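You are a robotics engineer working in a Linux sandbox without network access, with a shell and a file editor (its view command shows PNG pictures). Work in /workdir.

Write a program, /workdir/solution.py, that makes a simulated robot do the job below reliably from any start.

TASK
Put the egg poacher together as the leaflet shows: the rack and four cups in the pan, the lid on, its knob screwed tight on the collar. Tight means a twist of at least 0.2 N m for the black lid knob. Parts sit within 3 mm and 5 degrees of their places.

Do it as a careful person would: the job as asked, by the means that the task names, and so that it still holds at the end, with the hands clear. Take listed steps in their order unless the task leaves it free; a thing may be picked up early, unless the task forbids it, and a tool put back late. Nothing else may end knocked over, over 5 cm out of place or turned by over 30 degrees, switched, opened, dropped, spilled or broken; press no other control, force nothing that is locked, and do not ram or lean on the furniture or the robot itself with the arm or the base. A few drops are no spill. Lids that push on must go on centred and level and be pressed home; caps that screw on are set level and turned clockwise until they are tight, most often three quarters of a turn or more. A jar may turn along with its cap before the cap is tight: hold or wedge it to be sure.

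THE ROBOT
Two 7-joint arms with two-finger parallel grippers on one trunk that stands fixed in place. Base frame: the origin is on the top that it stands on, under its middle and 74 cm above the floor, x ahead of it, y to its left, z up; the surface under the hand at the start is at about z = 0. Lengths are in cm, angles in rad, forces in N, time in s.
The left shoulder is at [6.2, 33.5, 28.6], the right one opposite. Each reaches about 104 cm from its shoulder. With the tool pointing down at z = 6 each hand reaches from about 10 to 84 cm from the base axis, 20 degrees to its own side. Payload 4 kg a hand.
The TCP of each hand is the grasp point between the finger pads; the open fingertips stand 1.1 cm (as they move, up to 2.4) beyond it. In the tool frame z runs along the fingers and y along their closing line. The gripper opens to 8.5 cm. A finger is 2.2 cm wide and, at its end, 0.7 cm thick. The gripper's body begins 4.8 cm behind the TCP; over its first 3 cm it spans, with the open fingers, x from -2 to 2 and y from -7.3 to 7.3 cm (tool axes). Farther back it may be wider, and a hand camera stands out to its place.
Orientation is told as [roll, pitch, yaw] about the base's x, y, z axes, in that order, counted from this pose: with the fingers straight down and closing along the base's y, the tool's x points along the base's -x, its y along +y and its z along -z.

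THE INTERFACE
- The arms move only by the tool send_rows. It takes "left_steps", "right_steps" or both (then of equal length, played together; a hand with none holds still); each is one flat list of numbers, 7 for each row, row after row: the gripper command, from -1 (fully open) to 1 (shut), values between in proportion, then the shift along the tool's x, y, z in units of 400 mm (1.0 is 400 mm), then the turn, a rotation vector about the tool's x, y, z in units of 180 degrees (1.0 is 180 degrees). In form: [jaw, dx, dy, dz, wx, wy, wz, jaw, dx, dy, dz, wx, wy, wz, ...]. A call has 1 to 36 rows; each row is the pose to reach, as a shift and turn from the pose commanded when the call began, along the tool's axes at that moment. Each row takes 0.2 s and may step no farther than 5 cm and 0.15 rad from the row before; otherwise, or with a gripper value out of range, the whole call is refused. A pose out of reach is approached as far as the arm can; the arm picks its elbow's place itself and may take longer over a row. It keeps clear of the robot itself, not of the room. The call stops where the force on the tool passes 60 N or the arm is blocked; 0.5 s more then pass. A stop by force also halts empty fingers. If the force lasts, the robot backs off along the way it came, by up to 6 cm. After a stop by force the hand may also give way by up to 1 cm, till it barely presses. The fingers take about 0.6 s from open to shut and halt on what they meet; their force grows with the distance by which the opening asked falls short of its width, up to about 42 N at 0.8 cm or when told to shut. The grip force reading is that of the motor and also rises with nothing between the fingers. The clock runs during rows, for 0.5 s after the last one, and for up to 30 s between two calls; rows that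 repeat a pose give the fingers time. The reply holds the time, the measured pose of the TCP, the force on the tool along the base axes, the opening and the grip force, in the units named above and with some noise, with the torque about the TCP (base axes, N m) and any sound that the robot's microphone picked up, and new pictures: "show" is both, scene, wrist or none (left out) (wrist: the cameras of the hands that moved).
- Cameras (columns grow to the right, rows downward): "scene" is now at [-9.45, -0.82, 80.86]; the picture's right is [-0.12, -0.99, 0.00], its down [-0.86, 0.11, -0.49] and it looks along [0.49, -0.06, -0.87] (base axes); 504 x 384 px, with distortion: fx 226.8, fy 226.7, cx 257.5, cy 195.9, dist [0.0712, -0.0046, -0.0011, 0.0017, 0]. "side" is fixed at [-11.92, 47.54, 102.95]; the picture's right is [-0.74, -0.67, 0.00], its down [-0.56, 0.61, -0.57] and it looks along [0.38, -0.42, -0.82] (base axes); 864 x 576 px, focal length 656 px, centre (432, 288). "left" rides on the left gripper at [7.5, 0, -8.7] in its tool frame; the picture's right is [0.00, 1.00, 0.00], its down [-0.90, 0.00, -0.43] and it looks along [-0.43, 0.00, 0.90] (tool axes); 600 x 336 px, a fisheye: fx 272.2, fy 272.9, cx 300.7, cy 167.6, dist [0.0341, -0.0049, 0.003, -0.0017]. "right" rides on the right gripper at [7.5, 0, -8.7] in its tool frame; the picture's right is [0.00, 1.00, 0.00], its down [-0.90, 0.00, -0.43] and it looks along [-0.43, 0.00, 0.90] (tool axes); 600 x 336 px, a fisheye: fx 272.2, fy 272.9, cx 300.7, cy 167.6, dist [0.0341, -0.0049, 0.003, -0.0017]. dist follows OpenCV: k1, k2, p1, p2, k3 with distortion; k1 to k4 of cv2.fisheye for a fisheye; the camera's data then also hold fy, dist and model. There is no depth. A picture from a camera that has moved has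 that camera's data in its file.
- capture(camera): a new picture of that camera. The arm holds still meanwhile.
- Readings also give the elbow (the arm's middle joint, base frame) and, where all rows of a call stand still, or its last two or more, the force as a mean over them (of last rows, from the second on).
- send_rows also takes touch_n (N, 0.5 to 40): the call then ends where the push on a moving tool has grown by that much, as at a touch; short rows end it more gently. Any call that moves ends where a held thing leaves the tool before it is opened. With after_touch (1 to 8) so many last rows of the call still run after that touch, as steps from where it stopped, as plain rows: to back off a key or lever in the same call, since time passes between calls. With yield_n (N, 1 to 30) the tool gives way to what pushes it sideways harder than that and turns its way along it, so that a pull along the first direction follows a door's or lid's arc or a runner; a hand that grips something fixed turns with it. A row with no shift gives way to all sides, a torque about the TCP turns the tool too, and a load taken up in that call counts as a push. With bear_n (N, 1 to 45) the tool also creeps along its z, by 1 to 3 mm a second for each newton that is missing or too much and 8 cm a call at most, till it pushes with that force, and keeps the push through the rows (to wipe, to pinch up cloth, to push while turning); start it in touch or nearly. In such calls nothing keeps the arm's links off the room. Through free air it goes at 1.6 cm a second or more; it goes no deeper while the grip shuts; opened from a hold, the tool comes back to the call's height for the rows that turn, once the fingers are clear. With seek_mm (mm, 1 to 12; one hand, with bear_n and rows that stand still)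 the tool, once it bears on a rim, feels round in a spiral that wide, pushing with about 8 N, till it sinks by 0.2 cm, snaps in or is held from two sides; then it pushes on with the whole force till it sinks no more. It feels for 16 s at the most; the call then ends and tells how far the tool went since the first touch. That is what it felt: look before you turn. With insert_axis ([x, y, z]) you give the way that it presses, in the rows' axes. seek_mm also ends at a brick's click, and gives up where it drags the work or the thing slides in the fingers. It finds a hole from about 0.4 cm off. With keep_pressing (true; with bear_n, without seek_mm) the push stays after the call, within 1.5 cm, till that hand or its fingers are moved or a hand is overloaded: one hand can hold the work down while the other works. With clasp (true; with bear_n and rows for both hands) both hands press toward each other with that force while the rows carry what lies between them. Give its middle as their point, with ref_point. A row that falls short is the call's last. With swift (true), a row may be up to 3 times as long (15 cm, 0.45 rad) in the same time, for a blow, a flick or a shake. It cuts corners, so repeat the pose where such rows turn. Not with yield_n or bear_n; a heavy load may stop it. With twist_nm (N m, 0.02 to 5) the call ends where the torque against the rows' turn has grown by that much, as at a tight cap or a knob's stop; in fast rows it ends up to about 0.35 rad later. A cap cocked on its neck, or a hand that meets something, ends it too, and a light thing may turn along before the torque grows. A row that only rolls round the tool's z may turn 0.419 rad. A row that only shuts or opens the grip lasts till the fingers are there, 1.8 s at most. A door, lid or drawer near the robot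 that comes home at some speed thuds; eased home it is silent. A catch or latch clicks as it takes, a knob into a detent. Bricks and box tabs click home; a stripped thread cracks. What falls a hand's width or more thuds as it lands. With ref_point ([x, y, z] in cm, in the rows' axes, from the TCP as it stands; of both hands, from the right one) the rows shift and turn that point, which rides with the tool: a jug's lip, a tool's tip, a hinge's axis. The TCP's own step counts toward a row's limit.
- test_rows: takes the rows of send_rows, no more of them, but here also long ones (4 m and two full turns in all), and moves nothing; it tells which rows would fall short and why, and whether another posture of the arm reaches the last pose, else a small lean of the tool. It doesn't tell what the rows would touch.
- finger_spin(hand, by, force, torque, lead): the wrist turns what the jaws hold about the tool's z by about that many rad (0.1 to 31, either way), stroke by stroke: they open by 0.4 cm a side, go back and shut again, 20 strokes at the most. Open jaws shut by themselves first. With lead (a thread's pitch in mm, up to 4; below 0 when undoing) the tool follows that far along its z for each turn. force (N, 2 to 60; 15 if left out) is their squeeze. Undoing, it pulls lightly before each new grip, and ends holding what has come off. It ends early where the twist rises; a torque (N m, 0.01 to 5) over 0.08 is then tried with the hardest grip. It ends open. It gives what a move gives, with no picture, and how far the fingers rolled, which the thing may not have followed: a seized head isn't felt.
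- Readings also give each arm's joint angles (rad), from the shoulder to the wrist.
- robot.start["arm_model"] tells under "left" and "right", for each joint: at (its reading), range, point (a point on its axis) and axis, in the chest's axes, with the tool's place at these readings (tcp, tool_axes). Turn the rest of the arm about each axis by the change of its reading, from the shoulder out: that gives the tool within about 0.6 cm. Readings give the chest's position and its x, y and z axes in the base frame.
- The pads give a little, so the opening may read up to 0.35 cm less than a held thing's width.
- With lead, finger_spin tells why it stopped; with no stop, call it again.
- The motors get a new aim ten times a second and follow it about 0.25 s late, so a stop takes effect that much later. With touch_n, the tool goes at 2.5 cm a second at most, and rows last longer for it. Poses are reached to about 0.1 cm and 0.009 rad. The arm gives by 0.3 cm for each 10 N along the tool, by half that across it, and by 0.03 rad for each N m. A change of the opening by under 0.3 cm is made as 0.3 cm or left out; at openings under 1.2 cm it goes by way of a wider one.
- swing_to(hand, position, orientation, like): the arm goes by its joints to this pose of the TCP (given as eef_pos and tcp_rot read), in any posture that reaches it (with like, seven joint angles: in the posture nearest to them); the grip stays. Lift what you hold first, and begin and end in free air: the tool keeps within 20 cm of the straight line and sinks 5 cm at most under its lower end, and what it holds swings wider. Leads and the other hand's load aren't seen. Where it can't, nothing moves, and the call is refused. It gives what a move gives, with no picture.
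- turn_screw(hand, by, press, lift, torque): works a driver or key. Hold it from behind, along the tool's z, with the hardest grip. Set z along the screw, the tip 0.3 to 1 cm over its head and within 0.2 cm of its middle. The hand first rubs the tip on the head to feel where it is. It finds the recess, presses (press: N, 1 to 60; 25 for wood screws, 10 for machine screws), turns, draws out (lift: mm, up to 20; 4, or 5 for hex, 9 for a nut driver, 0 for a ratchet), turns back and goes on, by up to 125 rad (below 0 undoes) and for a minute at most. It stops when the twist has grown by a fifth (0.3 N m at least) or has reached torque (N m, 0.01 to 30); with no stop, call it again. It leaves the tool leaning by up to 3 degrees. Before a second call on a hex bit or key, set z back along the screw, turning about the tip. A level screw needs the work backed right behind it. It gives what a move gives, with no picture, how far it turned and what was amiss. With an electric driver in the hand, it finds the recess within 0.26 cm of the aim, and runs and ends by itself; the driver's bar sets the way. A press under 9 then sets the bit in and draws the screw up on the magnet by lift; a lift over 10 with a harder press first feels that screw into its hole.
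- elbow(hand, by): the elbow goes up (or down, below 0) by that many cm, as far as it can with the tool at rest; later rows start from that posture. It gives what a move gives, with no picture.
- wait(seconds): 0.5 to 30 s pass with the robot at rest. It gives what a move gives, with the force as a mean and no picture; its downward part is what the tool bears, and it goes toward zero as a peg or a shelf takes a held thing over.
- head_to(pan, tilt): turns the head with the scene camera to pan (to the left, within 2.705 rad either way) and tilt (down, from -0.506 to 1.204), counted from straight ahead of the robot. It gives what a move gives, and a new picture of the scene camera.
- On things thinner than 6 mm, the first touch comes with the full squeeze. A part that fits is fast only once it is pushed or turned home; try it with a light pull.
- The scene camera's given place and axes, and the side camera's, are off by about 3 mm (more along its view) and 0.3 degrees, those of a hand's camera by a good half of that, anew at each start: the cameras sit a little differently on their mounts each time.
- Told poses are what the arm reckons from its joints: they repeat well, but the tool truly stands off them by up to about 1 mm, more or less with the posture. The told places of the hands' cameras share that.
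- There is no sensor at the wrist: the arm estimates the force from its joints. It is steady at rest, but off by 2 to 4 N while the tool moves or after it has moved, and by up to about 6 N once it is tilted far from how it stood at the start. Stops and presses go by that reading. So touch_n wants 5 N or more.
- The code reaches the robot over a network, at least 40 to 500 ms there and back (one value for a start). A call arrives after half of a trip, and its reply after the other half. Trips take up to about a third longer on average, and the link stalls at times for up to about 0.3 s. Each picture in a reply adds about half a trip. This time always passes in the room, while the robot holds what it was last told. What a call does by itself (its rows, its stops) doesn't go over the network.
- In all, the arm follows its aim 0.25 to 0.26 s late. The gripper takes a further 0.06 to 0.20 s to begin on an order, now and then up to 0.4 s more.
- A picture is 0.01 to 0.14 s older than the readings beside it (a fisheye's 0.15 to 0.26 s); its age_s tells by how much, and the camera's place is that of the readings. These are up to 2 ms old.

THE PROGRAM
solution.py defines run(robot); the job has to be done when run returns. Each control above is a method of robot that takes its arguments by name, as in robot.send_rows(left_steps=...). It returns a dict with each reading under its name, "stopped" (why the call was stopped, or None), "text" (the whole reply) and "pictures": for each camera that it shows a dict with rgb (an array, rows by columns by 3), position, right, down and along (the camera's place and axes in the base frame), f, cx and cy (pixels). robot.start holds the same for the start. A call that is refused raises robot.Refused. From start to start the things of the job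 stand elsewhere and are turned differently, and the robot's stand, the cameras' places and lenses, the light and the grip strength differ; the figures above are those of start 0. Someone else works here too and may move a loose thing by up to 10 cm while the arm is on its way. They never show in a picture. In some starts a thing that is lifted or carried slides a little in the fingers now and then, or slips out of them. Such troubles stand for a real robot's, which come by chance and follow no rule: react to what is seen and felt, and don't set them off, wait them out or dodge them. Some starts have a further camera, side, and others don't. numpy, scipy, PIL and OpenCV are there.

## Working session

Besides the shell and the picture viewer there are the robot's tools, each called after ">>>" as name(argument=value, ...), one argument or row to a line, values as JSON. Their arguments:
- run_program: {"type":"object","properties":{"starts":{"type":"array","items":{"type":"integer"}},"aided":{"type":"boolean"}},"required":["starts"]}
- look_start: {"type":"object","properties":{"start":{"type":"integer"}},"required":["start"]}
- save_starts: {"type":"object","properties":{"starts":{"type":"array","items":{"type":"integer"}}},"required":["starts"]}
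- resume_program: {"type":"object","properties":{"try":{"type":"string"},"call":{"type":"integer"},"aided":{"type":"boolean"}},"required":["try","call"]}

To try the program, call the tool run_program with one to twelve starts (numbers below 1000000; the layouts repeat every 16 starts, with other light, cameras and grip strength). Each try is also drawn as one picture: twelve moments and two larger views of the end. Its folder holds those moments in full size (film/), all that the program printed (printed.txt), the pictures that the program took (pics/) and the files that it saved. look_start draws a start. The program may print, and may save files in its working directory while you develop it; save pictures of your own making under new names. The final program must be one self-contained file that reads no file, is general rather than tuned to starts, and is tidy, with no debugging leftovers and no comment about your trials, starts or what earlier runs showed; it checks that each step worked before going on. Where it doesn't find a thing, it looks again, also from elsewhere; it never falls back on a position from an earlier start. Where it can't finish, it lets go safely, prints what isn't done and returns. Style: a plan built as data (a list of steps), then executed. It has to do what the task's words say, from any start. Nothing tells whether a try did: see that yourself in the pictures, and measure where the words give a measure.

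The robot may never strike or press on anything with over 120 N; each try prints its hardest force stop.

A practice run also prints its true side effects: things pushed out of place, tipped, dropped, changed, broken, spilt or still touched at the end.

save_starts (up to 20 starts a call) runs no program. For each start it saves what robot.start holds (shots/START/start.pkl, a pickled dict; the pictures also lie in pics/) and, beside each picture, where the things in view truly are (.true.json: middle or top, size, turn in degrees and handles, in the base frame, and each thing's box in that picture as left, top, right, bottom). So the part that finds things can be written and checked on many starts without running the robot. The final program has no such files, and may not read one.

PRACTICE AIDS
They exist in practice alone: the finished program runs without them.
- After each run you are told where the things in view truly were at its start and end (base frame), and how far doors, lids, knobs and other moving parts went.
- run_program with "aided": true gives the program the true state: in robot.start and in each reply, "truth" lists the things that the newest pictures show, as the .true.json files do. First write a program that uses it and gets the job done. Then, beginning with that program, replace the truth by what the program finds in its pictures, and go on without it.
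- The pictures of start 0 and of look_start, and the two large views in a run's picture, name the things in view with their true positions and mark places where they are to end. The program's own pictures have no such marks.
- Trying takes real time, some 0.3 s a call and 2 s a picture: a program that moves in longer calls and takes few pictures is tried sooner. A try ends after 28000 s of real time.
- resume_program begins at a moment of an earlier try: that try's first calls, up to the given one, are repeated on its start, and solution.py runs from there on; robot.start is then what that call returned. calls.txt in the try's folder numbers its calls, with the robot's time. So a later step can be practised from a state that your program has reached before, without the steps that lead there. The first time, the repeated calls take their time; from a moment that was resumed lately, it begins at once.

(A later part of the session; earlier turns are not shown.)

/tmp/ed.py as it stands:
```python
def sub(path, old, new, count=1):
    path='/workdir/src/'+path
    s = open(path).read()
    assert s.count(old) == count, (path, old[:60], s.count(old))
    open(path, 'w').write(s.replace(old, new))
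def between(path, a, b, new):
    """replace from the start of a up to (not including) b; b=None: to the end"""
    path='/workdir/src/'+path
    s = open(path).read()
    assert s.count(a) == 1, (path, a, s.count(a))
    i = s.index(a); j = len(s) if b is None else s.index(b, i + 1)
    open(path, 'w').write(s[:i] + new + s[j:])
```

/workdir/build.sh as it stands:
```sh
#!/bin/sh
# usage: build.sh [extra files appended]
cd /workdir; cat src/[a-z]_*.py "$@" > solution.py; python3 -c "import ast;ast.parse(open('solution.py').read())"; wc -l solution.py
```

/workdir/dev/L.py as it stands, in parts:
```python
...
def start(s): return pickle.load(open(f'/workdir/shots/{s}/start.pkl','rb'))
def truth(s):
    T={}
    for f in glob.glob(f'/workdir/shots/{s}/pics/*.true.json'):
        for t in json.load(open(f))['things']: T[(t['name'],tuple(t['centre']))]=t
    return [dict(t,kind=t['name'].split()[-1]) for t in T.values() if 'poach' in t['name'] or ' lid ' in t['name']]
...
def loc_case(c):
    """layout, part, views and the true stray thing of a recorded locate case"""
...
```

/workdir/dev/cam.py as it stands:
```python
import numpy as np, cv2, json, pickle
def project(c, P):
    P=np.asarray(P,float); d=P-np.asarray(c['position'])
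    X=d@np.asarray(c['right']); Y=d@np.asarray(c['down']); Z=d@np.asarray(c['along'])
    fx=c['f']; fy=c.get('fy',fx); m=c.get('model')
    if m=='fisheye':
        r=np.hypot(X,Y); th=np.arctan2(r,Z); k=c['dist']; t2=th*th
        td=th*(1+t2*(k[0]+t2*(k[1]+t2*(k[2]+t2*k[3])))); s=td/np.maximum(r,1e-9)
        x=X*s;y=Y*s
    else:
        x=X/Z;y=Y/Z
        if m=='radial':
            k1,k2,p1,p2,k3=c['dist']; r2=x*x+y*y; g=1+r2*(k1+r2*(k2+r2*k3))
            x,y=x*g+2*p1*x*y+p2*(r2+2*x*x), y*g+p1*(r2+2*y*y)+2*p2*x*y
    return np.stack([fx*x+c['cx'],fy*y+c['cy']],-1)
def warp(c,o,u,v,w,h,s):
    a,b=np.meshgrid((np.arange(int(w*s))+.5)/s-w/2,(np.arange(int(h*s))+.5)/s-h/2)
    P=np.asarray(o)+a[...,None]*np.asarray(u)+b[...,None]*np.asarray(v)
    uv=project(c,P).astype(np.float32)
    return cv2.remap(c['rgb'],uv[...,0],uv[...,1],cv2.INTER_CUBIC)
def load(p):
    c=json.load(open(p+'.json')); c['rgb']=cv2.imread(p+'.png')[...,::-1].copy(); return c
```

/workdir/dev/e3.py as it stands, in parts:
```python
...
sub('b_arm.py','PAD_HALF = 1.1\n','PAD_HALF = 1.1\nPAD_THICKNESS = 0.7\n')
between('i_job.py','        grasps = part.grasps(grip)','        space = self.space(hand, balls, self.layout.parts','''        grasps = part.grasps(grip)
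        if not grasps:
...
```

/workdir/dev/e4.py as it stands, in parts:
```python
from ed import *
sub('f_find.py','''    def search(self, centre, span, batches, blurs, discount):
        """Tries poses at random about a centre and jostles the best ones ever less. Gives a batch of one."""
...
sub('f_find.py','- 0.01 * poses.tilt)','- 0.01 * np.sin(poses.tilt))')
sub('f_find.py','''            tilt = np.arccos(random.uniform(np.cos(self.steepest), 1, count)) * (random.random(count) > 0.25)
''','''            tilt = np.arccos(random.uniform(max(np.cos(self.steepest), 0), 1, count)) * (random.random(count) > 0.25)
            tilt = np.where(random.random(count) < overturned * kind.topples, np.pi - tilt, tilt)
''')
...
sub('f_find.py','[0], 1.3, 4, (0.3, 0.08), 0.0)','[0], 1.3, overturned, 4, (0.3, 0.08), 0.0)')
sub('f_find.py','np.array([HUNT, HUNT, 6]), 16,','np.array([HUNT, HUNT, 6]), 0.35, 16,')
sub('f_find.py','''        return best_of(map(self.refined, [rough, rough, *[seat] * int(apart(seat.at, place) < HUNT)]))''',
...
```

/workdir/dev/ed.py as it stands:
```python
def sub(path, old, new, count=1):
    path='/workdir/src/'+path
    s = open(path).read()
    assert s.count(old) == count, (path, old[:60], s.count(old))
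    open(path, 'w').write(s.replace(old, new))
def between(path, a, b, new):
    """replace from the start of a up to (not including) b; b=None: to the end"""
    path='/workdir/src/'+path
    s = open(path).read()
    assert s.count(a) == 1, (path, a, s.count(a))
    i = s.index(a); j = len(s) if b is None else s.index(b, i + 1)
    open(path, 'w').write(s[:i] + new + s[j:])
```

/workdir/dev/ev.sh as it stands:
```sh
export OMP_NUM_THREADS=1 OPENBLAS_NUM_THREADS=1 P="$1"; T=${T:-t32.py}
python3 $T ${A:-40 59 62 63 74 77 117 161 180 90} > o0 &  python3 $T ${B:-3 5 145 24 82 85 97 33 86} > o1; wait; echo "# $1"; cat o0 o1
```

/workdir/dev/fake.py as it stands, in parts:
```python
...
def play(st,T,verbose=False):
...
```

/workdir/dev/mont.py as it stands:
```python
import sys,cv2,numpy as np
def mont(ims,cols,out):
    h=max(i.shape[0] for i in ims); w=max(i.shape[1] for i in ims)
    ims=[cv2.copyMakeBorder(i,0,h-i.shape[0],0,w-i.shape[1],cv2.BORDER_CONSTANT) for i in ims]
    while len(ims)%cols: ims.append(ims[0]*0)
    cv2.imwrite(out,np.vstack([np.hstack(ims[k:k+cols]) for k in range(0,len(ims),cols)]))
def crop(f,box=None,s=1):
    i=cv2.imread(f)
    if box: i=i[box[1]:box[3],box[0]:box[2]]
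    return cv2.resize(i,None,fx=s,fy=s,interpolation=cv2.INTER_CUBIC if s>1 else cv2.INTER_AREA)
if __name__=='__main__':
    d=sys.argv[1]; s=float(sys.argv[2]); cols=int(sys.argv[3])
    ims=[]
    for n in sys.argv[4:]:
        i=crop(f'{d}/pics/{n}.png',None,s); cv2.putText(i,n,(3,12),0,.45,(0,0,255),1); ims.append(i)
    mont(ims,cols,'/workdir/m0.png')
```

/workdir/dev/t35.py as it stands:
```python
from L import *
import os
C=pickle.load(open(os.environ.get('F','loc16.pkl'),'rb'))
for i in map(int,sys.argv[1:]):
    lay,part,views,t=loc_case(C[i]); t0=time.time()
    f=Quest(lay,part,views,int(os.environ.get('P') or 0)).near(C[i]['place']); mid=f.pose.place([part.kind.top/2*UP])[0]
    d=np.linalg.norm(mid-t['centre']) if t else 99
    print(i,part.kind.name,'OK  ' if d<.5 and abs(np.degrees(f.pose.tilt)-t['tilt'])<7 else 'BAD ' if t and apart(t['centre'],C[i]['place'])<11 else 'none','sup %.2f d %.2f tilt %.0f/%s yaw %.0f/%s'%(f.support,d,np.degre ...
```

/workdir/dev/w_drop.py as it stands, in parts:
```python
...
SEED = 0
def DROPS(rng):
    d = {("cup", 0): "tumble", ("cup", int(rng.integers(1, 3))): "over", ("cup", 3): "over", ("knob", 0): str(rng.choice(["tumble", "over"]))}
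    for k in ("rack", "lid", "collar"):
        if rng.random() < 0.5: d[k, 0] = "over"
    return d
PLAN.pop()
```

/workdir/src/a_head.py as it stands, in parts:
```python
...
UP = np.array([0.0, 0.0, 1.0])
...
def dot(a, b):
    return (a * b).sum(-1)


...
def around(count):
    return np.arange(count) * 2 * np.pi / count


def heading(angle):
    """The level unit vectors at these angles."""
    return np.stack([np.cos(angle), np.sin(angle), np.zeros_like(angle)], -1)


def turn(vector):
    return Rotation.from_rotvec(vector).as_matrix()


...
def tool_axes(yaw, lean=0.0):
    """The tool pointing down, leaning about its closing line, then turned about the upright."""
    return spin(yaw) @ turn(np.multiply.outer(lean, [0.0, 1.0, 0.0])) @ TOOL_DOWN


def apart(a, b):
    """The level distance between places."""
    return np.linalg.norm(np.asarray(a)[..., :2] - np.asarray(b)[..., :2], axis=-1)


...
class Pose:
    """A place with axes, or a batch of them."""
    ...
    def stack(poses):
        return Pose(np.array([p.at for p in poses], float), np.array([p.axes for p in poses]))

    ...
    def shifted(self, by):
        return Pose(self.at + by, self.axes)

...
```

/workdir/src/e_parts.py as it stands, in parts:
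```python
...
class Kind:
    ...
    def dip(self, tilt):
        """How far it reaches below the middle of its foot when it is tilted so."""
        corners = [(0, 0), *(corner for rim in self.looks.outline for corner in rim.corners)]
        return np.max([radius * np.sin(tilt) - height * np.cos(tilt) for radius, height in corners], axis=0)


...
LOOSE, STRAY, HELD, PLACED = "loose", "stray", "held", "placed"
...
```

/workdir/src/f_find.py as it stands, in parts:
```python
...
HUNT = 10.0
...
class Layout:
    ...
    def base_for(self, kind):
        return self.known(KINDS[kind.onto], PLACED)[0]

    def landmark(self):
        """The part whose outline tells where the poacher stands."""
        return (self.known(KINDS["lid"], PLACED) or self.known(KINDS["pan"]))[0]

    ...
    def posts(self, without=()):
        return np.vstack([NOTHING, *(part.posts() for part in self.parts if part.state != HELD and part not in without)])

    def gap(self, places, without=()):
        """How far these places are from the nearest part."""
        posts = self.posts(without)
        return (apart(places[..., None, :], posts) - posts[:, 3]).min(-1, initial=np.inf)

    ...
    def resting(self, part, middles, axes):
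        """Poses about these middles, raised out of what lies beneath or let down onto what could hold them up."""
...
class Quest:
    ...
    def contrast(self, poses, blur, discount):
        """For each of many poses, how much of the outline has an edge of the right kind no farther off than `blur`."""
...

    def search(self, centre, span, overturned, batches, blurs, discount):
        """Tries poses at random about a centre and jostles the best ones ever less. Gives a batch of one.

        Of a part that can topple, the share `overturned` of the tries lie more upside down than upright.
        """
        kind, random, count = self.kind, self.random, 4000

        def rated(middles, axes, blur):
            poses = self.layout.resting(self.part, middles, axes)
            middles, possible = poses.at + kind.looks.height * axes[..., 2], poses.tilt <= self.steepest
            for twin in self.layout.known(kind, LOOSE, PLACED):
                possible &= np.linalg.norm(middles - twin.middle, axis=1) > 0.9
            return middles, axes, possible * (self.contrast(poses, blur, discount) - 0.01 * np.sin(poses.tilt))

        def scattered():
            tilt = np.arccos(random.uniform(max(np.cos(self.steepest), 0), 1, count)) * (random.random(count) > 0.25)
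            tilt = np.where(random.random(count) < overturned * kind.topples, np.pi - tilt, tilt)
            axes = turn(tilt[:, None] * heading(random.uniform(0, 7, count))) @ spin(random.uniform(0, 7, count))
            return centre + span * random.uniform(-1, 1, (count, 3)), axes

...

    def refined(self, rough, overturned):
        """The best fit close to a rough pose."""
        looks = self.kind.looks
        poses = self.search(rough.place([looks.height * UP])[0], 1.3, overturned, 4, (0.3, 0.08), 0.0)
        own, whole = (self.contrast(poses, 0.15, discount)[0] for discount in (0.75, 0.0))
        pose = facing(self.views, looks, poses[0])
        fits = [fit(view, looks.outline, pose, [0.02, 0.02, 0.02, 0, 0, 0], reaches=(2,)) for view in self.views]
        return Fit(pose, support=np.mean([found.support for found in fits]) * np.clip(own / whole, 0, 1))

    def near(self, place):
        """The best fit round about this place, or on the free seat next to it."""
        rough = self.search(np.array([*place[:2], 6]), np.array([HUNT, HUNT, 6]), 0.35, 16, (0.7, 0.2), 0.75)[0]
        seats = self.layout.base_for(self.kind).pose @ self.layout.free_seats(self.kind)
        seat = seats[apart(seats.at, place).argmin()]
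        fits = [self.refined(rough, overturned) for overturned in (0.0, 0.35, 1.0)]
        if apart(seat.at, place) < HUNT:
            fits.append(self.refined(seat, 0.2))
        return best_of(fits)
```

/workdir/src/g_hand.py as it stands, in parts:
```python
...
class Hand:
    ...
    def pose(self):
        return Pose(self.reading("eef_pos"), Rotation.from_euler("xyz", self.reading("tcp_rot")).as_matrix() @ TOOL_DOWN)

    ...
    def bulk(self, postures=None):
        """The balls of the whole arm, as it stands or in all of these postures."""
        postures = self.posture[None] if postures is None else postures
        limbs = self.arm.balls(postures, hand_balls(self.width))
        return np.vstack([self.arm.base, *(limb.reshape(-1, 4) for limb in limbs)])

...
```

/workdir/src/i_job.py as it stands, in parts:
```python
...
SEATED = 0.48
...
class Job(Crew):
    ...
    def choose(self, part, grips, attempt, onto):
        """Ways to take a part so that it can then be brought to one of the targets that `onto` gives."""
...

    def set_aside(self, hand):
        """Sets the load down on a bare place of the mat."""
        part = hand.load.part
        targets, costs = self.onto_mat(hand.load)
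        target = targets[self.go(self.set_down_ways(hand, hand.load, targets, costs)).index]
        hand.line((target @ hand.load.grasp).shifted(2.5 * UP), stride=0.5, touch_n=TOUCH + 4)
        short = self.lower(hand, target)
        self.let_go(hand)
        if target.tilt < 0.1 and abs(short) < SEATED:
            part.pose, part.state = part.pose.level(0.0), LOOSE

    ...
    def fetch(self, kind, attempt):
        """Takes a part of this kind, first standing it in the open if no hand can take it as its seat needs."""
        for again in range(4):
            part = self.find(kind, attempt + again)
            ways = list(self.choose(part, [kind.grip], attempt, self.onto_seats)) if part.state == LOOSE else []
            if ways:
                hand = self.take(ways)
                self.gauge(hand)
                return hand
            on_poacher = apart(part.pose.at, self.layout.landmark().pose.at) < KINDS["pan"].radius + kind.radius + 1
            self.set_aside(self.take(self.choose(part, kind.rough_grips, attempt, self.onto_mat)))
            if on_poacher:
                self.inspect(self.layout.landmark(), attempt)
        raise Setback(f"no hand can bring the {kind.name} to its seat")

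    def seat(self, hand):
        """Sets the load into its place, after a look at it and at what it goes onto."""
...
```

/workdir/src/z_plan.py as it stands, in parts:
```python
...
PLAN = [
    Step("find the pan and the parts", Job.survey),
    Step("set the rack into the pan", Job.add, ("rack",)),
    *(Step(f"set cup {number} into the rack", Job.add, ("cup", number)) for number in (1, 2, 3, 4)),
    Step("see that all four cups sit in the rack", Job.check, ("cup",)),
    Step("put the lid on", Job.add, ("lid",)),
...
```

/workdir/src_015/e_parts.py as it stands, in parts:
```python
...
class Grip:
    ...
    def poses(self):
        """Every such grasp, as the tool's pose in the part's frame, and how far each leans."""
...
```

View /workdir/m0.png

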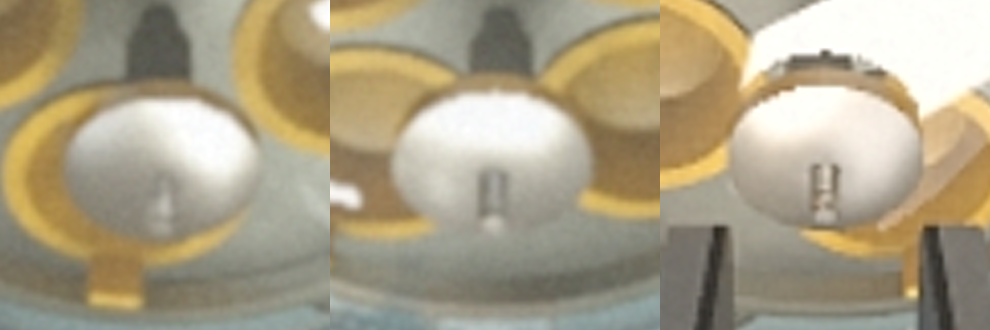

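```bash
cd /workdir/dev && cat > e5.py <<'EOF'
from ed import *
sub('f_find.py','''    def search(self, centre, span, overturned, batches, blurs, discount):
        """Tries poses at random about a centre and jostles the best ones ever less. Gives a batch of one.

        Of a part that can topple, the share `overturned` of the tries lie more upside down than upright.
        """
''','''    def search(self, centre, span, batches, blurs, discount, usual_tilt=0.0):
        """Tries poses at random about a centre and jostles the best ones ever less. Gives a batch of one."""
''')
sub('f_find.py','- 0.01 * np.sin(poses.tilt))','- 0.01 * np.abs(poses.tilt - usual_tilt))')
sub('f_find.py','''            tilt = np.arccos(random.uniform(max(np.cos(self.steepest), 0), 1, count)) * (random.random(count) > 0.25)
            tilt = np.where(random.random(count) < overturned * kind.topples, np.pi - tilt, tilt)
''','''            tilt = np.arccos(random.uniform(np.cos(self.steepest), 1, count))
            tilt[:count // 4] = usual_tilt
''')
sub('f_find.py','def refined(self, rough, overturned):','def refined(self, rough, usual_tilt=0.0):')
sub('f_find.py','[0], 1.3, overturned, 4, (0.3, 0.08), 0.0)','[0], 1.3, 4, (0.3, 0.08), 0.0, usual_tilt)')
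sub('f_find.py','np.array([HUNT, HUNT, 6]), 0.35, 16,','np.array([HUNT, HUNT, 6]), 16,')
sub('f_find.py','''        fits = [self.refined(rough, overturned) for overturned in (0.0, 0.35, 1.0)]
        if apart(seat.at, place) < HUNT:
            fits.append(self.refined(seat, 0.2))
''','''        fits = [self.refined(rough), self.refined(rough)]
        if self.kind.topples and self.layout.gap(rough.at, [self.part]) > 0:
            fits.append(self.refined(rough, np.pi))
        if apart(seat.at, place) < HUNT:
            fits.append(self.refined(seat))
''')
sub('f_find.py','''            return middles, axes, possible * (self.contrast(poses, blur, discount) - 0.01 * np.abs(poses.tilt - usual_tilt))
''','''            merit = self.contrast(poses, blur, discount) - 0.01 * np.abs(poses.tilt - usual_tilt)
            return middles, axes, possible * merit
''')
sub('i_job.py','''    def set_aside(self, hand):
        """Sets the load down on a bare place of the mat."""''','''    def set_aside(self, hand, upright=True):
        """Sets the load down on a bare place of the mat. Unless it is surely upright, it counts as stray."""''')
sub('i_job.py','if target.tilt < 0.1 and abs(short) < SEATED:','if upright and target.tilt < 0.1 and abs(short) < SEATED:')
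sub('i_job.py','''            ways = list(self.choose(part, [kind.grip], attempt, self.onto_seats)) if part.state == LOOSE else []
''','''            upright = part.state == LOOSE
            ways = list(self.choose(part, [kind.grip], attempt, self.onto_seats)) if upright else []
''')
sub('i_job.py','attempt, self.onto_mat)))','attempt, self.onto_mat)), upright)')
sub('i_job.py','for again in range(4):','for again in range(5):')
EOF
python3 e5.py; T=t35.py sh ev.sh 1 > after.txt; paste <(cut -c1-46 before.txt) <(cut -c1-70 after.txt); for k in 1 2; do F=loc17.pkl T=t35.py A="3 18 22 4 5 8 9 23" B="19 0 1 2 12 13 24 25" sh ev.sh $k; done
```

```text
# 1	# 1
40 cup OK   sup 0.52 d 0.16 tilt 36/35 yaw 27/	40 cup OK   sup 0.53 d 0.21 tilt 36/35 yaw 26/28.0 17s
59 cup OK   sup 0.61 d 0.13 tilt 63/62 yaw -14	59 cup OK   sup 0.59 d 0.15 tilt 63/62 yaw -15/-13.0 21s
62 cup BAD  sup 0.42 d 1.05 tilt 41/30 yaw -16	62 cup BAD  sup 0.42 d 1.01 tilt 41/30 yaw -169/-104.0 19s
63 cup BAD  sup 0.39 d 0.56 tilt 22/34 yaw -70	63 cup BAD  sup 0.38 d 0.63 tilt 23/34 yaw -69/-104.0 20s
74 cup BAD  sup 0.43 d 0.86 tilt 37/35 yaw 163	74 cup BAD  sup 0.42 d 0.87 tilt 37/35 yaw 163/-103.0 19s
77 cup OK   sup 0.54 d 0.14 tilt 30/30 yaw -13	77 cup OK   sup 0.55 d 0.14 tilt 30/30 yaw -136/-137.0 18s
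117 cup OK   sup 0.57 d 0.16 tilt 36/36 yaw 18	117 cup OK   sup 0.57 d 0.18 tilt 37/36 yaw 21/22.0 21s
161 cup OK   sup 0.78 d 0.16 tilt 51/50 yaw -4	161 cup OK   sup 0.78 d 0.18 tilt 51/50 yaw -41/-40.0 20s
180 cup OK   sup 0.82 d 0.23 tilt 41/39 yaw -4	180 cup OK   sup 0.80 d 0.20 tilt 40/39 yaw -40/-39.0 17s
90 cup OK   sup 0.63 d 0.14 tilt 47/45 yaw 38/	90 cup OK   sup 0.61 d 0.18 tilt 46/45 yaw 74/75.0 15s
3 lid OK   sup 0.54 d 0.12 tilt 25/24 yaw 29/-	3 lid OK   sup 0.53 d 0.25 tilt 25/24 yaw 35/-61.0 10s
5 lid none sup 0.26 d 4.58 tilt 9/23 yaw -127/	5 lid none sup 0.26 d 4.65 tilt 12/23 yaw 57/-58.0 11s
145 collar OK   sup 0.63 d 0.14 tilt 1/0 yaw -	145 collar OK   sup 0.64 d 0.14 tilt 1/0 yaw -76/-33.0 15s
24 rack OK   sup 0.82 d 0.10 tilt 0/0 yaw 89/-	24 rack OK   sup 0.84 d 0.09 tilt 0/0 yaw 1/-90.0 21s
82 rack OK   sup 0.88 d 0.03 tilt 1/0 yaw 136/	82 rack OK   sup 0.89 d 0.03 tilt 0/0 yaw 136/-135.0 19s
85 collar OK   sup 0.88 d 0.09 tilt 4/5 yaw 48	85 collar OK   sup 0.88 d 0.10 tilt 5/5 yaw -93/83.0 14s
97 collar OK   sup 0.88 d 0.09 tilt 4/5 yaw 41	97 collar OK   sup 0.88 d 0.09 tilt 4/5 yaw -103/-51.0 12s
33 knob OK   sup 0.98 d 0.14 tilt 7/5 yaw 11/7	33 knob OK   sup 0.97 d 0.15 tilt 3/5 yaw 32/76.0 14s
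86 knob OK   sup 0.95 d 0.03 tilt 3/5 yaw 28/1	86 knob OK   sup 0.97 d 0.04 tilt 3/5 yaw 131/131.0 14s
# 1
3 collar OK   sup 1.00 d 0.09 tilt 0/0 yaw -12/-10.0 13s
18 collar OK   sup 0.97 d 0.08 tilt 178/180 yaw -21/96.0 11s
22 collar OK   sup 0.98 d 0.06 tilt 0/0 yaw -14/24.0 12s
4 knob OK   sup 0.99 d 0.10 tilt 95/96 yaw 53/61.0 13s
5 cup OK   sup 0.69 d 0.11 tilt 0/0 yaw -53/-54.0 14s
8 knob none sup 0.78 d 16.13 tilt 41/67 yaw -165/-47.0 11s
9 knob OK   sup 0.90 d 0.14 tilt 69/67 yaw 141/-47.0 13s
23 knob OK   sup 0.99 d 0.06 tilt 175/180 yaw 39/-52.0 14s
19 collar OK   sup 1.00 d 0.07 tilt 180/180 yaw -57/96.0 15s
0 rack OK   sup 0.97 d 0.14 tilt 2/0 yaw 137/136.0 13s
1 cup OK   sup 0.97 d 0.11 tilt 3/0 yaw 151/150.0 15s
2 cup OK   sup 0.96 d 0.07 tilt 2/0 yaw -116/-117.0 15s
12 knob OK   sup 0.74 d 0.16 tilt 69/67 yaw 84/-47.0 13s
13 cup OK   sup 0.94 d 0.06 tilt 1/0 yaw -166/-168.0 14s
24 knob OK   sup 0.99 d 0.05 tilt 71/70 yaw 88/42.0 13s
25 cup OK   sup 0.97 d 0.05 tilt 0/0 yaw -6/-6.0 15s
# 2
3 collar OK   sup 1.00 d 0.09 tilt 0/0 yaw -32/-10.0 13s
18 collar OK   sup 0.97 d 0.08 tilt 178/180 yaw -162/96.0 12s
22 collar OK   sup 0.98 d 0.06 tilt 0/0 yaw -152/24.0 12s
4 knob OK   sup 0.99 d 0.11 tilt 95/96 yaw -127/61.0 17s
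5 cup OK   sup 0.69 d 0.11 tilt 0/0 yaw -53/-54.0 18s
8 knob none sup 0.77 d 16.28 tilt 38/67 yaw -49/-47.0 10s
9 knob OK   sup 0.90 d 0.14 tilt 69/67 yaw 167/-47.0 12s
23 knob OK   sup 0.99 d 0.04 tilt 175/180 yaw 100/-52.0 13s
19 collar OK   sup 1.00 d 0.07 tilt 180/180 yaw -158/96.0 12s
0 rack OK   sup 0.97 d 0.15 tilt 2/0 yaw 137/136.0 15s
1 cup OK   sup 0.97 d 0.10 tilt 2/0 yaw 147/150.0 16s
2 cup OK   sup 0.96 d 0.07 tilt 2/0 yaw -116/-117.0 17s
12 knob OK   sup 0.74 d 0.15 tilt 69/67 yaw 165/-47.0 15s
13 cup OK   sup 0.94 d 0.05 tilt 1/0 yaw -166/-168.0 13s
24 knob OK   sup 1.00 d 0.04 tilt 72/70 yaw -93/42.0 12s
25 cup OK   sup 0.97 d 0.05 tilt 0/0 yaw -6/-6.0 13s
```

```bash
cd /workdir/dev && cat > e6.py <<'EOF'
from ed import *
between('f_find.py','    def resting(','\n\nclass Quest','''    def resting(self, part, middles, axes):
        """Poses about these middles, raised out of what lies beneath or let down onto what could hold them up."""
        kind, base = part.kind, self.base_for(part.kind)
        poses = Pose(middles - kind.looks.height * axes[..., 2], axes)
        within = apart(middles, base.pose.at) < base.kind.radius - kind.radius
        floor = within * (base.pose.at[2] + min(kind.seats[0].at[2], base.kind.bulk[0][1]) - 0.5)
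        ceiling = np.max([(apart(middles, other.pose.at) < other.kind.radius + 0.5) * other.posts()[:, 2].max()
                          for other in self.parts if other is not part], axis=0)
        low = poses.at[:, 2] - kind.dip(poses.tilt)
        return poses.shifted(np.outer(np.clip(low, floor, ceiling) - low, UP))
''')
EOF
python3 e6.py; T=t35.py sh ev.sh 1 > after.txt; paste <(cut -c1-46 before.txt) <(cut -c1-70 after.txt); F=loc17.pkl T=t35.py A="8 9 17 14" B="10 11 12 21" sh ev.sh 1
```

```text
# 1	# 1
40 cup OK   sup 0.52 d 0.16 tilt 36/35 yaw 27/	40 cup OK   sup 0.54 d 0.21 tilt 36/35 yaw 27/28.0 14s
59 cup OK   sup 0.61 d 0.13 tilt 63/62 yaw -14	59 cup OK   sup 0.58 d 0.19 tilt 62/62 yaw -14/-13.0 13s
62 cup BAD  sup 0.42 d 1.05 tilt 41/30 yaw -16	62 cup BAD  sup 0.44 d 0.95 tilt 38/30 yaw -171/-104.0 18s
63 cup BAD  sup 0.39 d 0.56 tilt 22/34 yaw -70	63 cup BAD  sup 0.41 d 0.58 tilt 23/34 yaw -72/-104.0 13s
74 cup BAD  sup 0.43 d 0.86 tilt 37/35 yaw 163	74 cup BAD  sup 0.43 d 0.86 tilt 37/35 yaw 163/-103.0 16s
77 cup OK   sup 0.54 d 0.14 tilt 30/30 yaw -13	77 cup OK   sup 0.54 d 0.14 tilt 30/30 yaw -137/-137.0 15s
117 cup OK   sup 0.57 d 0.16 tilt 36/36 yaw 18	117 cup OK   sup 0.59 d 0.16 tilt 37/36 yaw 21/22.0 13s
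161 cup OK   sup 0.78 d 0.16 tilt 51/50 yaw -4	161 cup OK   sup 0.78 d 0.17 tilt 51/50 yaw -42/-40.0 13s
180 cup OK   sup 0.82 d 0.23 tilt 41/39 yaw -4	180 cup OK   sup 0.82 d 0.19 tilt 40/39 yaw -40/-39.0 16s
90 cup OK   sup 0.63 d 0.14 tilt 47/45 yaw 38/	90 cup OK   sup 0.62 d 0.17 tilt 47/45 yaw 38/75.0 15s
3 lid OK   sup 0.54 d 0.12 tilt 25/24 yaw 29/-	3 lid OK   sup 0.55 d 0.08 tilt 25/24 yaw 159/-61.0 9s
5 lid none sup 0.26 d 4.58 tilt 9/23 yaw -127/	5 lid none sup 0.23 d 5.12 tilt 28/23 yaw -93/-58.0 8s
145 collar OK   sup 0.63 d 0.14 tilt 1/0 yaw -	145 collar OK   sup 0.63 d 0.15 tilt 1/0 yaw 84/-33.0 13s
24 rack OK   sup 0.82 d 0.10 tilt 0/0 yaw 89/-	24 rack OK   sup 0.83 d 0.10 tilt 1/0 yaw 89/-90.0 20s
82 rack OK   sup 0.88 d 0.03 tilt 1/0 yaw 136/	82 rack OK   sup 0.89 d 0.03 tilt 0/0 yaw 136/-135.0 15s
85 collar OK   sup 0.88 d 0.09 tilt 4/5 yaw 48	85 collar OK   sup 0.88 d 0.10 tilt 5/5 yaw 87/83.0 14s
97 collar OK   sup 0.88 d 0.09 tilt 4/5 yaw 41	97 collar OK   sup 0.86 d 0.10 tilt 4/5 yaw 142/-51.0 12s
33 knob OK   sup 0.98 d 0.14 tilt 7/5 yaw 11/7	33 knob OK   sup 0.98 d 0.16 tilt 3/5 yaw -69/76.0 11s
86 knob OK   sup 0.95 d 0.03 tilt 3/5 yaw 28/1	86 knob OK   sup 0.95 d 0.03 tilt 4/5 yaw 68/131.0 12s
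# 1
8 knob none sup 0.46 d 16.04 tilt 37/67 yaw -138/-47.0 12s
9 knob OK   sup 0.90 d 0.13 tilt 69/67 yaw 2/-47.0 12s
17 collar none sup 0.56 d 9.88 tilt 42/180 yaw 105/96.0 9s
14 cup BAD  sup 0.82 d 1.06 tilt 145/36 yaw 179/139.0 13s
10 knob OK   sup 0.69 d 0.12 tilt 69/67 yaw -26/-47.0 14s
11 knob OK   sup 0.91 d 0.18 tilt 69/67 yaw 53/-47.0 13s
12 knob OK   sup 0.74 d 0.14 tilt 69/67 yaw 0/-47.0 11s
21 collar none sup 0.41 d 42.68 tilt 128/180 yaw -179/93.0 11s
```

```bash
cd /workdir/dev && sed -i 's/- 0.01 \* np.abs(poses.tilt - usual_tilt)/- 0.03 * np.abs(poses.tilt - usual_tilt)/' ../src/f_find.py; for k in 1 2 3; do F=loc17.pkl T=t35.py A="14 4 23" B="9 18 24" sh ev.sh $k | cut -c1-60; T=t35.py A="40 90 59" B="117 161 180" sh ev.sh $k | cut -c1-60; done; python3 - <<'EOF'
from L import *
C=pickle.load(open('loc16.pkl','rb'))
for i,c in enumerate(C):
    if c['kind'] in('cup','knob'):
        t=loc_case(c)[3]
        if t and t['tilt']>70 and apart(t['centre'],c['place'])<11: print(i,c['run'],c['kind'],t['centre'],t['tilt'])
EOF
```

```text
# 1
14 cup OK   sup 0.77 d 0.14 tilt 37/36 yaw 140/139.0 13s
4 knob OK   sup 0.99 d 0.11 tilt 95/96 yaw -35/61.0 11s
23 knob OK   sup 0.99 d 0.05 tilt 175/180 yaw -42/-52.0 11s
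9 knob OK   sup 0.90 d 0.14 tilt 69/67 yaw 140/-47.0 12s
18 collar OK   sup 0.96 d 0.09 tilt 179/180 yaw -161/96.0 11
24 knob OK   sup 1.00 d 0.05 tilt 71/70 yaw -171/42.0 11s
# 1
40 cup BAD  sup 0.44 d 0.86 tilt 27/35 yaw 87/28.0 14s
90 cup OK   sup 0.63 d 0.18 tilt 47/45 yaw 39/75.0 17s
59 cup OK   sup 0.56 d 0.17 tilt 62/62 yaw -14/-13.0 13s
117 cup OK   sup 0.60 d 0.16 tilt 36/36 yaw 20/22.0 17s
161 cup OK   sup 0.78 d 0.18 tilt 51/50 yaw -41/-40.0 15s
180 cup OK   sup 0.81 d 0.19 tilt 40/39 yaw -40/-39.0 13s
# 2
14 cup OK   sup 0.78 d 0.14 tilt 37/36 yaw 139/139.0 15s
4 knob OK   sup 0.99 d 0.10 tilt 95/96 yaw -120/61.0 13s
23 knob OK   sup 1.00 d 0.08 tilt 174/180 yaw 130/-52.0 12s
9 knob OK   sup 0.90 d 0.13 tilt 69/67 yaw -40/-47.0 14s
18 collar OK   sup 0.96 d 0.09 tilt 179/180 yaw -82/96.0 12s
24 knob OK   sup 0.99 d 0.05 tilt 72/70 yaw -34/42.0 15s
# 2
40 cup OK   sup 0.50 d 0.18 tilt 36/35 yaw 28/28.0 15s
90 cup OK   sup 0.62 d 0.12 tilt 46/45 yaw 76/75.0 14s
59 cup OK   sup 0.58 d 0.13 tilt 62/62 yaw -31/-13.0 17s
117 cup OK   sup 0.59 d 0.13 tilt 37/36 yaw 21/22.0 15s
161 cup OK   sup 0.79 d 0.17 tilt 51/50 yaw -41/-40.0 15s
180 cup OK   sup 0.80 d 0.22 tilt 42/39 yaw -40/-39.0 16s
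# 3
14 cup OK   sup 0.78 d 0.15 tilt 37/36 yaw 138/139.0 20s
4 knob OK   sup 0.98 d 0.09 tilt 95/96 yaw 54/61.0 15s
23 knob OK   sup 1.00 d 0.07 tilt 174/180 yaw 178/-52.0 12s
9 knob OK   sup 0.91 d 0.13 tilt 69/67 yaw 25/-47.0 16s
18 collar OK   sup 0.97 d 0.09 tilt 178/180 yaw -142/96.0 13
24 knob OK   sup 0.99 d 0.05 tilt 71/70 yaw 145/42.0 13s
# 3
40 cup OK   sup 0.55 d 0.19 tilt 35/35 yaw 26/28.0 18s
90 cup OK   sup 0.61 d 0.16 tilt 46/45 yaw 76/75.0 14s
59 cup OK   sup 0.55 d 0.10 tilt 61/62 yaw -31/-13.0 14s
117 cup OK   sup 0.59 d 0.16 tilt 36/36 yaw 21/22.0 15s
161 cup OK   sup 0.78 d 0.20 tilt 51/50 yaw -42/-40.0 14s
180 cup OK   sup 0.81 d 0.19 tilt 40/39 yaw -39/-39.0 13s
30 016_start17 knob [42.2, 14.1, 1.4] 180
35 016_start18 cup [44.1, -13.0, 6.0] 134
36 016_start18 cup [44.1, -13.0, 6.0] 134
104 016_start22 knob [6.3, -5.4, 1.8] 96
105 016_start22 knob [6.3, -5.4, 1.8] 96
106 016_start22 knob [6.3, -5.4, 1.8] 96
107 016_start22 knob [6.3, -5.4, 1.8] 96
108 016_start22 knob [6.3, -5.4, 1.8] 96
109 016_start22 knob [6.3, -5.4, 1.8] 96
110 016_start22 knob [6.3, -5.4, 1.8] 96
111 016_start22 knob [6.3, -5.4, 1.8] 96
112 016_start22 knob [6.3, -5.4, 1.8] 96
113 016_start22 knob [6.3, -5.4, 1.8] 96
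114 016_start22 knob [6.3, -5.4, 1.8] 96
152 016_start25 knob [23.5, -52.1, 1.4] 180
153 016_start25 knob [37.3, 18.0, 1.8] 96
188 016_start28 cup [31.9, 5.7, 6.0] 93
189 016_start28 cup [31.9, 5.7, 6.0] 93
```

```bash
cd /workdir/dev && for k in 1 2; do T=t35.py A="30 35 188" B="152 36 189" sh ev.sh $k | cut -c1-60; done; export OMP_NUM_THREADS=1 OPENBLAS_NUM_THREADS=1; (python3 fake.py 4 5 6 12 > o0 2>&1 & TOPPLE=1 python3 fake.py 8 9  > o1 2>&1; wait); cat o0 o1 | cut -c1-900
```

```text
# 1
30 knob OK   sup 1.00 d 0.16 tilt 179/180 yaw 79/41.0 16s
35 cup OK   sup 0.81 d 0.22 tilt 132/134 yaw -109/-77.0 18s
188 cup OK   sup 0.59 d 0.05 tilt 92/93 yaw -58/-60.0 16s
152 knob OK   sup 1.00 d 0.12 tilt 177/180 yaw 66/84.0 14s
36 cup OK   sup 0.84 d 0.19 tilt 133/134 yaw -49/-77.0 19s
189 cup OK   sup 0.71 d 0.13 tilt 94/93 yaw -64/-60.0 16s
# 2
30 knob OK   sup 1.00 d 0.18 tilt 179/180 yaw 91/41.0 16s
35 cup OK   sup 0.81 d 0.22 tilt 131/134 yaw -106/-77.0 16s
188 cup OK   sup 0.64 d 0.08 tilt 93/93 yaw -58/-60.0 14s
152 knob OK   sup 1.00 d 0.11 tilt 177/180 yaw -52/84.0 13s
36 cup OK   sup 0.85 d 0.20 tilt 133/134 yaw -51/-77.0 15s
189 cup OK   sup 0.69 d 0.12 tilt 94/93 yaw -64/-60.0 15s
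4 The egg poacher is put together.
   sim 557s cpu 13s swings 39 [rack l 0.00] [cup l 0.15] [cup l 0.00] [cup*6.7 r 0.15] [down 0.15 tilt 0.00 z 1.5] [cup r 0.00] [cup r 0.00] [lid r 0.00] [collar l 0.00] [knob l 0.00]
5 The egg poacher is put together.
   sim 589s cpu 16s swings 40 [rack l 0.00] [cup l 0.00] [cup r 0.00] [cup*6.7 r 0.00] [down 0.00 tilt 0.00 z 1.4] [cup r 0.00] [cup*0.8 r 0.52] [down 0.52 tilt 0.00 z 1.5] [cup l 0.00] [lid l 0.00] [collar l 0.00] [knob l 0.15]
6 The egg poacher is put together.
   sim 661s cpu 18s swings 52 [rack l 0.00] [cup r 0.00] [cup r 0.00] [cup*6.7 r 0.30] [down 0.30 tilt 0.00 z 1.5] [cup l 0.00] [cup*6.7 l 0.00] [down 0.00 tilt 0.00 z 1.4] [cup l 0.00] [lid r 0.00] [collar l 0.00] [knob*3.5 l 0.60] [down 0.60 tilt 0.00 z 0.7] [knob r 0.00]
12 The egg poacher is put together.
   sim 639s cpu 19s swings 44 [rack l 0.00] [cup l 0.15] [cup*6.7 l 0.15] [down 0.15 tilt 0.00 z 1.5] [cup l 0.00] [cup*0.8 r 0.50] [down 0.50 tilt 0.00 z 1.5] [cup r 0.00] [cup*0.8 r 0.50] [down 0.50 tilt 0.00 z 1.5] [cup r 0.00] [lid r 0.00] [collar l 0.00] [knob l 0.15]
8 Traceback (most recent call last):
  File "/workdir/dev/fake.py", line 62, in <module>
    print(s,end=' '); play(start(s),truth(s),len(sys.argv)<4)
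                      ~~~~^^^^^^^^^^^^^^^^^^^^^^^^^^^^^^^^^^^
  File "/workdir/dev/fake.py", line 58, in play
    t0=time.time(); run(F); print(f'   sim {F.t:.0f}s cpu {time.time()-t0:.0f}s swings {F.n}',' '.join(l for l in F.log if verbose or l[0]=='['))
                    ~~~^^^
  File "<string>", line 1775, in run
  File "<string>", line 1766, in carry_out
  File "<string>", line 1679, in survey
  File "<string>", line 1372, in search
  File "/workdir/dev/fake.py", line 39, in discover
    p.pose=self.resting(p,p.pose.at[None],(turn(tilt*heading(rng.uniform(0,7)))@p.pose.axes)[None])[0]; p.state=STRAY
           ~~~~~~~~~~~~^^^^^^^^^^^^^^^^^^^^^^^^^^^^^^^^^^^^^^^^^^^^^^^^^^^^^^^^^^^^^^^^^^^^^^^^^^^^
  File "<string>", line 1022, in resting
  File "<string>", line 926, in base_for
IndexError: list index out of range
```

```bash
cd /workdir/dev && python3 - <<'EOF'
s=open('fake.py').read()
s=s.replace("p.pose=self.resting(p,p.pose.at[None],(turn(tilt*heading(rng.uniform(0,7)))@p.pose.axes)[None])[0]; p.state=STRAY","p.pose=Pose(p.pose.at+p.kind.dip(tilt)*UP,turn(tilt*heading(rng.uniform(0,7)))@p.pose.axes); p.state=STRAY")
open('fake.py','w').write(s)
s=open('w_drop.py').read()
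s=s.replace('''        else:
            reach''','''        elif how == "beside":
            yaw = around(24); pan = self.layout.landmark().pose.at * [1, 1, 0]
            at = pan + 13.8 * heading(yaw) + 18 * UP
            goals = Pose.stack([Pose(a, ax) for a, y in zip(at, yaw) for ax in tool_axes(np.array([y, y + np.pi]), np.array([1.2, -1.2])) if dot(ax[:, 2], heading(y)) < 0] +
                               [Pose(a, ax) for a, y in zip(at, yaw) for ax in tool_axes(np.array([y + 1.2, y - 1.2]), np.array([1.2, 1.2])) if dot(ax[:, 2], heading(y)) < 0]); down = 9
        else:
            reach''')
s=s[:s.index('def DROPS')]+'''def DROPS(rng):
    d = {("cup", int(rng.integers(0, 2))): "tumble", ("cup", int(rng.integers(2, 4))): "over", ("knob", 0): "beside", ("collar", 0): "tumble"}
    for k in ("rack", "lid"):
        if rng.random() < 0.4: d[k, 0] = "over"
    return d
PLAN.pop()
'''
open('w_drop.py','w').write(s)
EOF
export OMP_NUM_THREADS=1 OPENBLAS_NUM_THREADS=1; (TOPPLE=1 python3 fake.py 4 5 1 > o0 2>&1 & TOPPLE=1 python3 fake.py 8 9 3 > o1 2>&1; wait); cat o0 o1 | cut -c1-700
cat > t48.py <<'EOF'
# forced drops on the kinematic stand-in: only whether the drop poses can be reached
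import fake,L,io
from L import *
import numpy as np
src=open('w_drop.py').read().replace('PLAN.pop()','')
L.log=print
exec(src,L.__dict__)
for s in map(int,sys.argv[1:]):
    st=start(s); fake.play(st,truth(s))
EOF
python3 t48.py 0 3 2>&1 | cut -c1-200
```

```text
4 The egg poacher is put together.
   sim 783s cpu 60s swings 57 [rack l 0.00] [cup*6.7 l 0.75] [down 0.87 tilt 1.78 z 1.9] [cup*6.7 l 0.60] [down 1.13 tilt 0.05 z 0.6] [cup l 0.00] [cup*6.7 l 0.75] [down 0.35 tilt 0.00 z 1.6] [cup l 0.00] [cup*6.7 l 0.75] [down 1.13 tilt 1.00 z 0.6] [cup*6.7 l 0.45] [down 0.55 tilt 0.00 z 1.5] [cup l 0.00] [cup l 0.00] [lid r 0.00] [collar l 0.00] [knob*3.5 l 0.87] [down 1.02 tilt 1.25 z 0.1] [knob*3.5 l 0.60] [down 0.65 tilt 0.00 z 0.7] [knob l 0.00]
5 The egg poacher is put together.
   sim 767s cpu 48s swings 54 [rack l 0.00] [cup*6.7 r 0.15] [down 0.87 tilt 1.86 z 2.0] [cup*6.7 l 0.90] [down 1.00 tilt 0.00 z 1.2] [cup l 0.00] [cup*0.8 l 0.82] [down 0.58 tilt 0.00 z 1.6] [cup l 0.00] [cup*6.7 l 0.75] [down 1.13 tilt 1.00 z 0.6] [cup*6.7 l 0.50] [down 0.54 tilt 0.00 z 1.5] [cup l 0.00] [cup l 0.15] [lid l 0.00] [collar l 0.00] [knob*3.5 l 0.87] [down 1.02 tilt 1.25 z 0.1] [knob*3.5 l 0.45] [down 0.80 tilt 0.00 z 0.7] [knob l 0.00]
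1 The egg poacher is put together.
   sim 769s cpu 77s swings 55 [rack r 0.00] [cup*6.7 l 0.60] [down 1.13 tilt 1.67 z 0.9] [cup*6.7 l 0.90] [down 0.80 tilt 0.00 z 1.2] [cup l 0.00] [cup*0.8 l 0.62] [down 0.50 tilt 0.00 z 1.5] [cup l 0.00] [cup*6.7 l 1.02] [down 0.87 tilt 0.99 z 1.5] [cup*0.8 l 0.49] [down 0.52 tilt 0.00 z 1.5] [cup l 0.00] [cup l 0.00] [lid r 0.00] [collar r 0.15] [knob*3.5 r 1.02] [down 0.70 tilt 1.42 z 0.3] [knob*3.5 r 0.75] [down 0.67 tilt 0.00 z 0.7] [knob r 0.00]
8 The egg poacher is put together.
   sim 765s cpu 67s swings 60 [rack l 0.00] [cup*6.7 l 1.02] [down 0.87 tilt 0.99 z 1.5] [cup*0.8 l 0.49] [down 0.52 tilt 0.00 z 1.5] [cup l 0.00] [cup*0.8 l 0.65] [down 0.58 tilt 0.00 z 1.6] [cup l 0.00] [cup*6.7 l 1.02] [down 0.87 tilt 1.51 z 1.7] [cup*0.8 l 1.03] [down 0.50 tilt 0.00 z 1.5] [cup l 0.00] [cup l 0.00] [lid r 0.00] [collar l 0.00] [knob*3.5 l 0.87] [down 1.02 tilt 1.25 z 0.1] [knob*3.5 l 0.45] [down 0.80 tilt 0.00 z 0.7] [knob l 0.00]
9 The egg poacher is put together.
   sim 790s cpu 73s swings 58 [rack l 0.00] [cup*6.7 l 0.75] [down 1.13 tilt 1.52 z 0.9] [cup*6.7 l 0.88] [down 0.76 tilt 0.00 z 1.4] [cup l 0.00] [cup*0.8 l 0.77] [down 0.58 tilt 0.00 z 1.6] [cup l 0.00] [cup*6.7 l 1.02] [down 0.87 tilt 1.51 z 1.7] [cup*6.7 l 0.88] [down 0.75 tilt 0.00 z 1.4] [cup l 0.00] [cup l 0.15] [lid r 0.00] [collar l 0.15] [knob*3.5 l 0.90] [down 0.87 tilt 1.37 z 0.2] [knob*3.5 r 0.75] [down 0.62 tilt 0.00 z 0.7] [knob r 0.00]
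3 The egg poacher is put together.
   sim 786s cpu 90s swings 59 [rack r 0.00] [cup*6.7 r 1.02] [down 0.87 tilt 0.99 z 1.5] [cup*0.8 r 0.44] [down 0.58 tilt 0.00 z 1.6] [cup r 0.00] [cup*6.7 r 0.48] [down 0.64 tilt 0.00 z 1.5] [cup r 0.00] [cup*6.7 r 1.02] [down 0.87 tilt 1.51 z 1.6] [cup*6.7 r 0.77] [down 0.90 tilt 0.00 z 0.9] [cup r 0.00] [cup l 0.15] [lid r 0.00] [collar r 0.00] [knob*3.5 r 0.87] [down 1.02 tilt 1.25 z 0.1] [knob*3.5 r 0.30] [down 0.95 tilt 0.00 z 0.6] [knob r 0.00]
DROPS {('cup', 1): 'tumble', ('cup', 2): 'over', ('knob', 0): 'beside', ('collar', 0): 'tumble', ('rack', 0): 'over'}
    DROPPING rack over [ 37.02 -18.35  10.5 ]
set the rack into the pan: the rack slipped out of the fingers
set the rack into the pan: no arm can get there
set the rack into the pan: no arm can get there
set the rack into the pan: no arm can get there
set the rack into the pan: no arm can get there
set the rack into the pan: no arm can get there
set the rack into the pan: no arm can get there
set the rack into the pan: no arm can get there
set the rack into the pan: no arm can get there
set the rack into the pan: no arm can get there
set the rack into the pan: no arm can get there
set the rack into the pan: no arm can get there
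Not done: set the rack into the pan; set cup 1 into the rack; set cup 2 into the rack; set cup 3 into the rack; set cup 4 into the rack; see that all four cups sit in the rack; put the lid on; put the
   sim 154s cpu 13s swings 25 [rack l 0.00]
DROPS {('cup', 0): 'tumble', ('cup', 2): 'over', ('knob', 0): 'beside', ('collar', 0): 'tumble', ('lid', 0): 'over'}
    DROPPING cup tumble [17.66  3.02  9.5 ]
set cup 1 into the rack: the cup slipped out of the fingers
    DROPPING cup over [ 42.72 -20.02  11.2 ]
set cup 3 into the rack: the cup slipped out of the fingers
set cup 3 into the rack: no arm can get there
set cup 3 into the rack: no arm can get there
set cup 4 into the rack: no arm can get there
set cup 4 into the rack: no arm can get there
set cup 4 into the rack: no arm can get there
set cup 4 into the rack: no arm can get there
set cup 4 into the rack: no arm can get there
set cup 4 into the rack: no arm can get there
set cup 4 into the rack: no arm can get there
set cup 4 into the rack: no arm can get there
set cup 4 into the rack: no arm can get there
set cup 4 into the rack: no arm can get there
set cup 4 into the rack: no arm can get there
set cup 4 into the rack: no arm can get there
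Not done: set cup 4 into the rack; see that all four cups sit in the rack; put the lid on; put the collar on the lid's stud; put the knob on the stud; screw the knob tight
   sim 373s cpu 18s swings 46 [rack r 0.00] [cup r 0.00] [cup r 0.00] [cup r 0.00] [cup l 0.15] [cup r 0.15]
```

```bash
cd /workdir && cp -r src src_018 && ./build.sh dev/w_log.py dev/w_cmp.py dev/w_drop.py
```

```text
1939 solution.py
```

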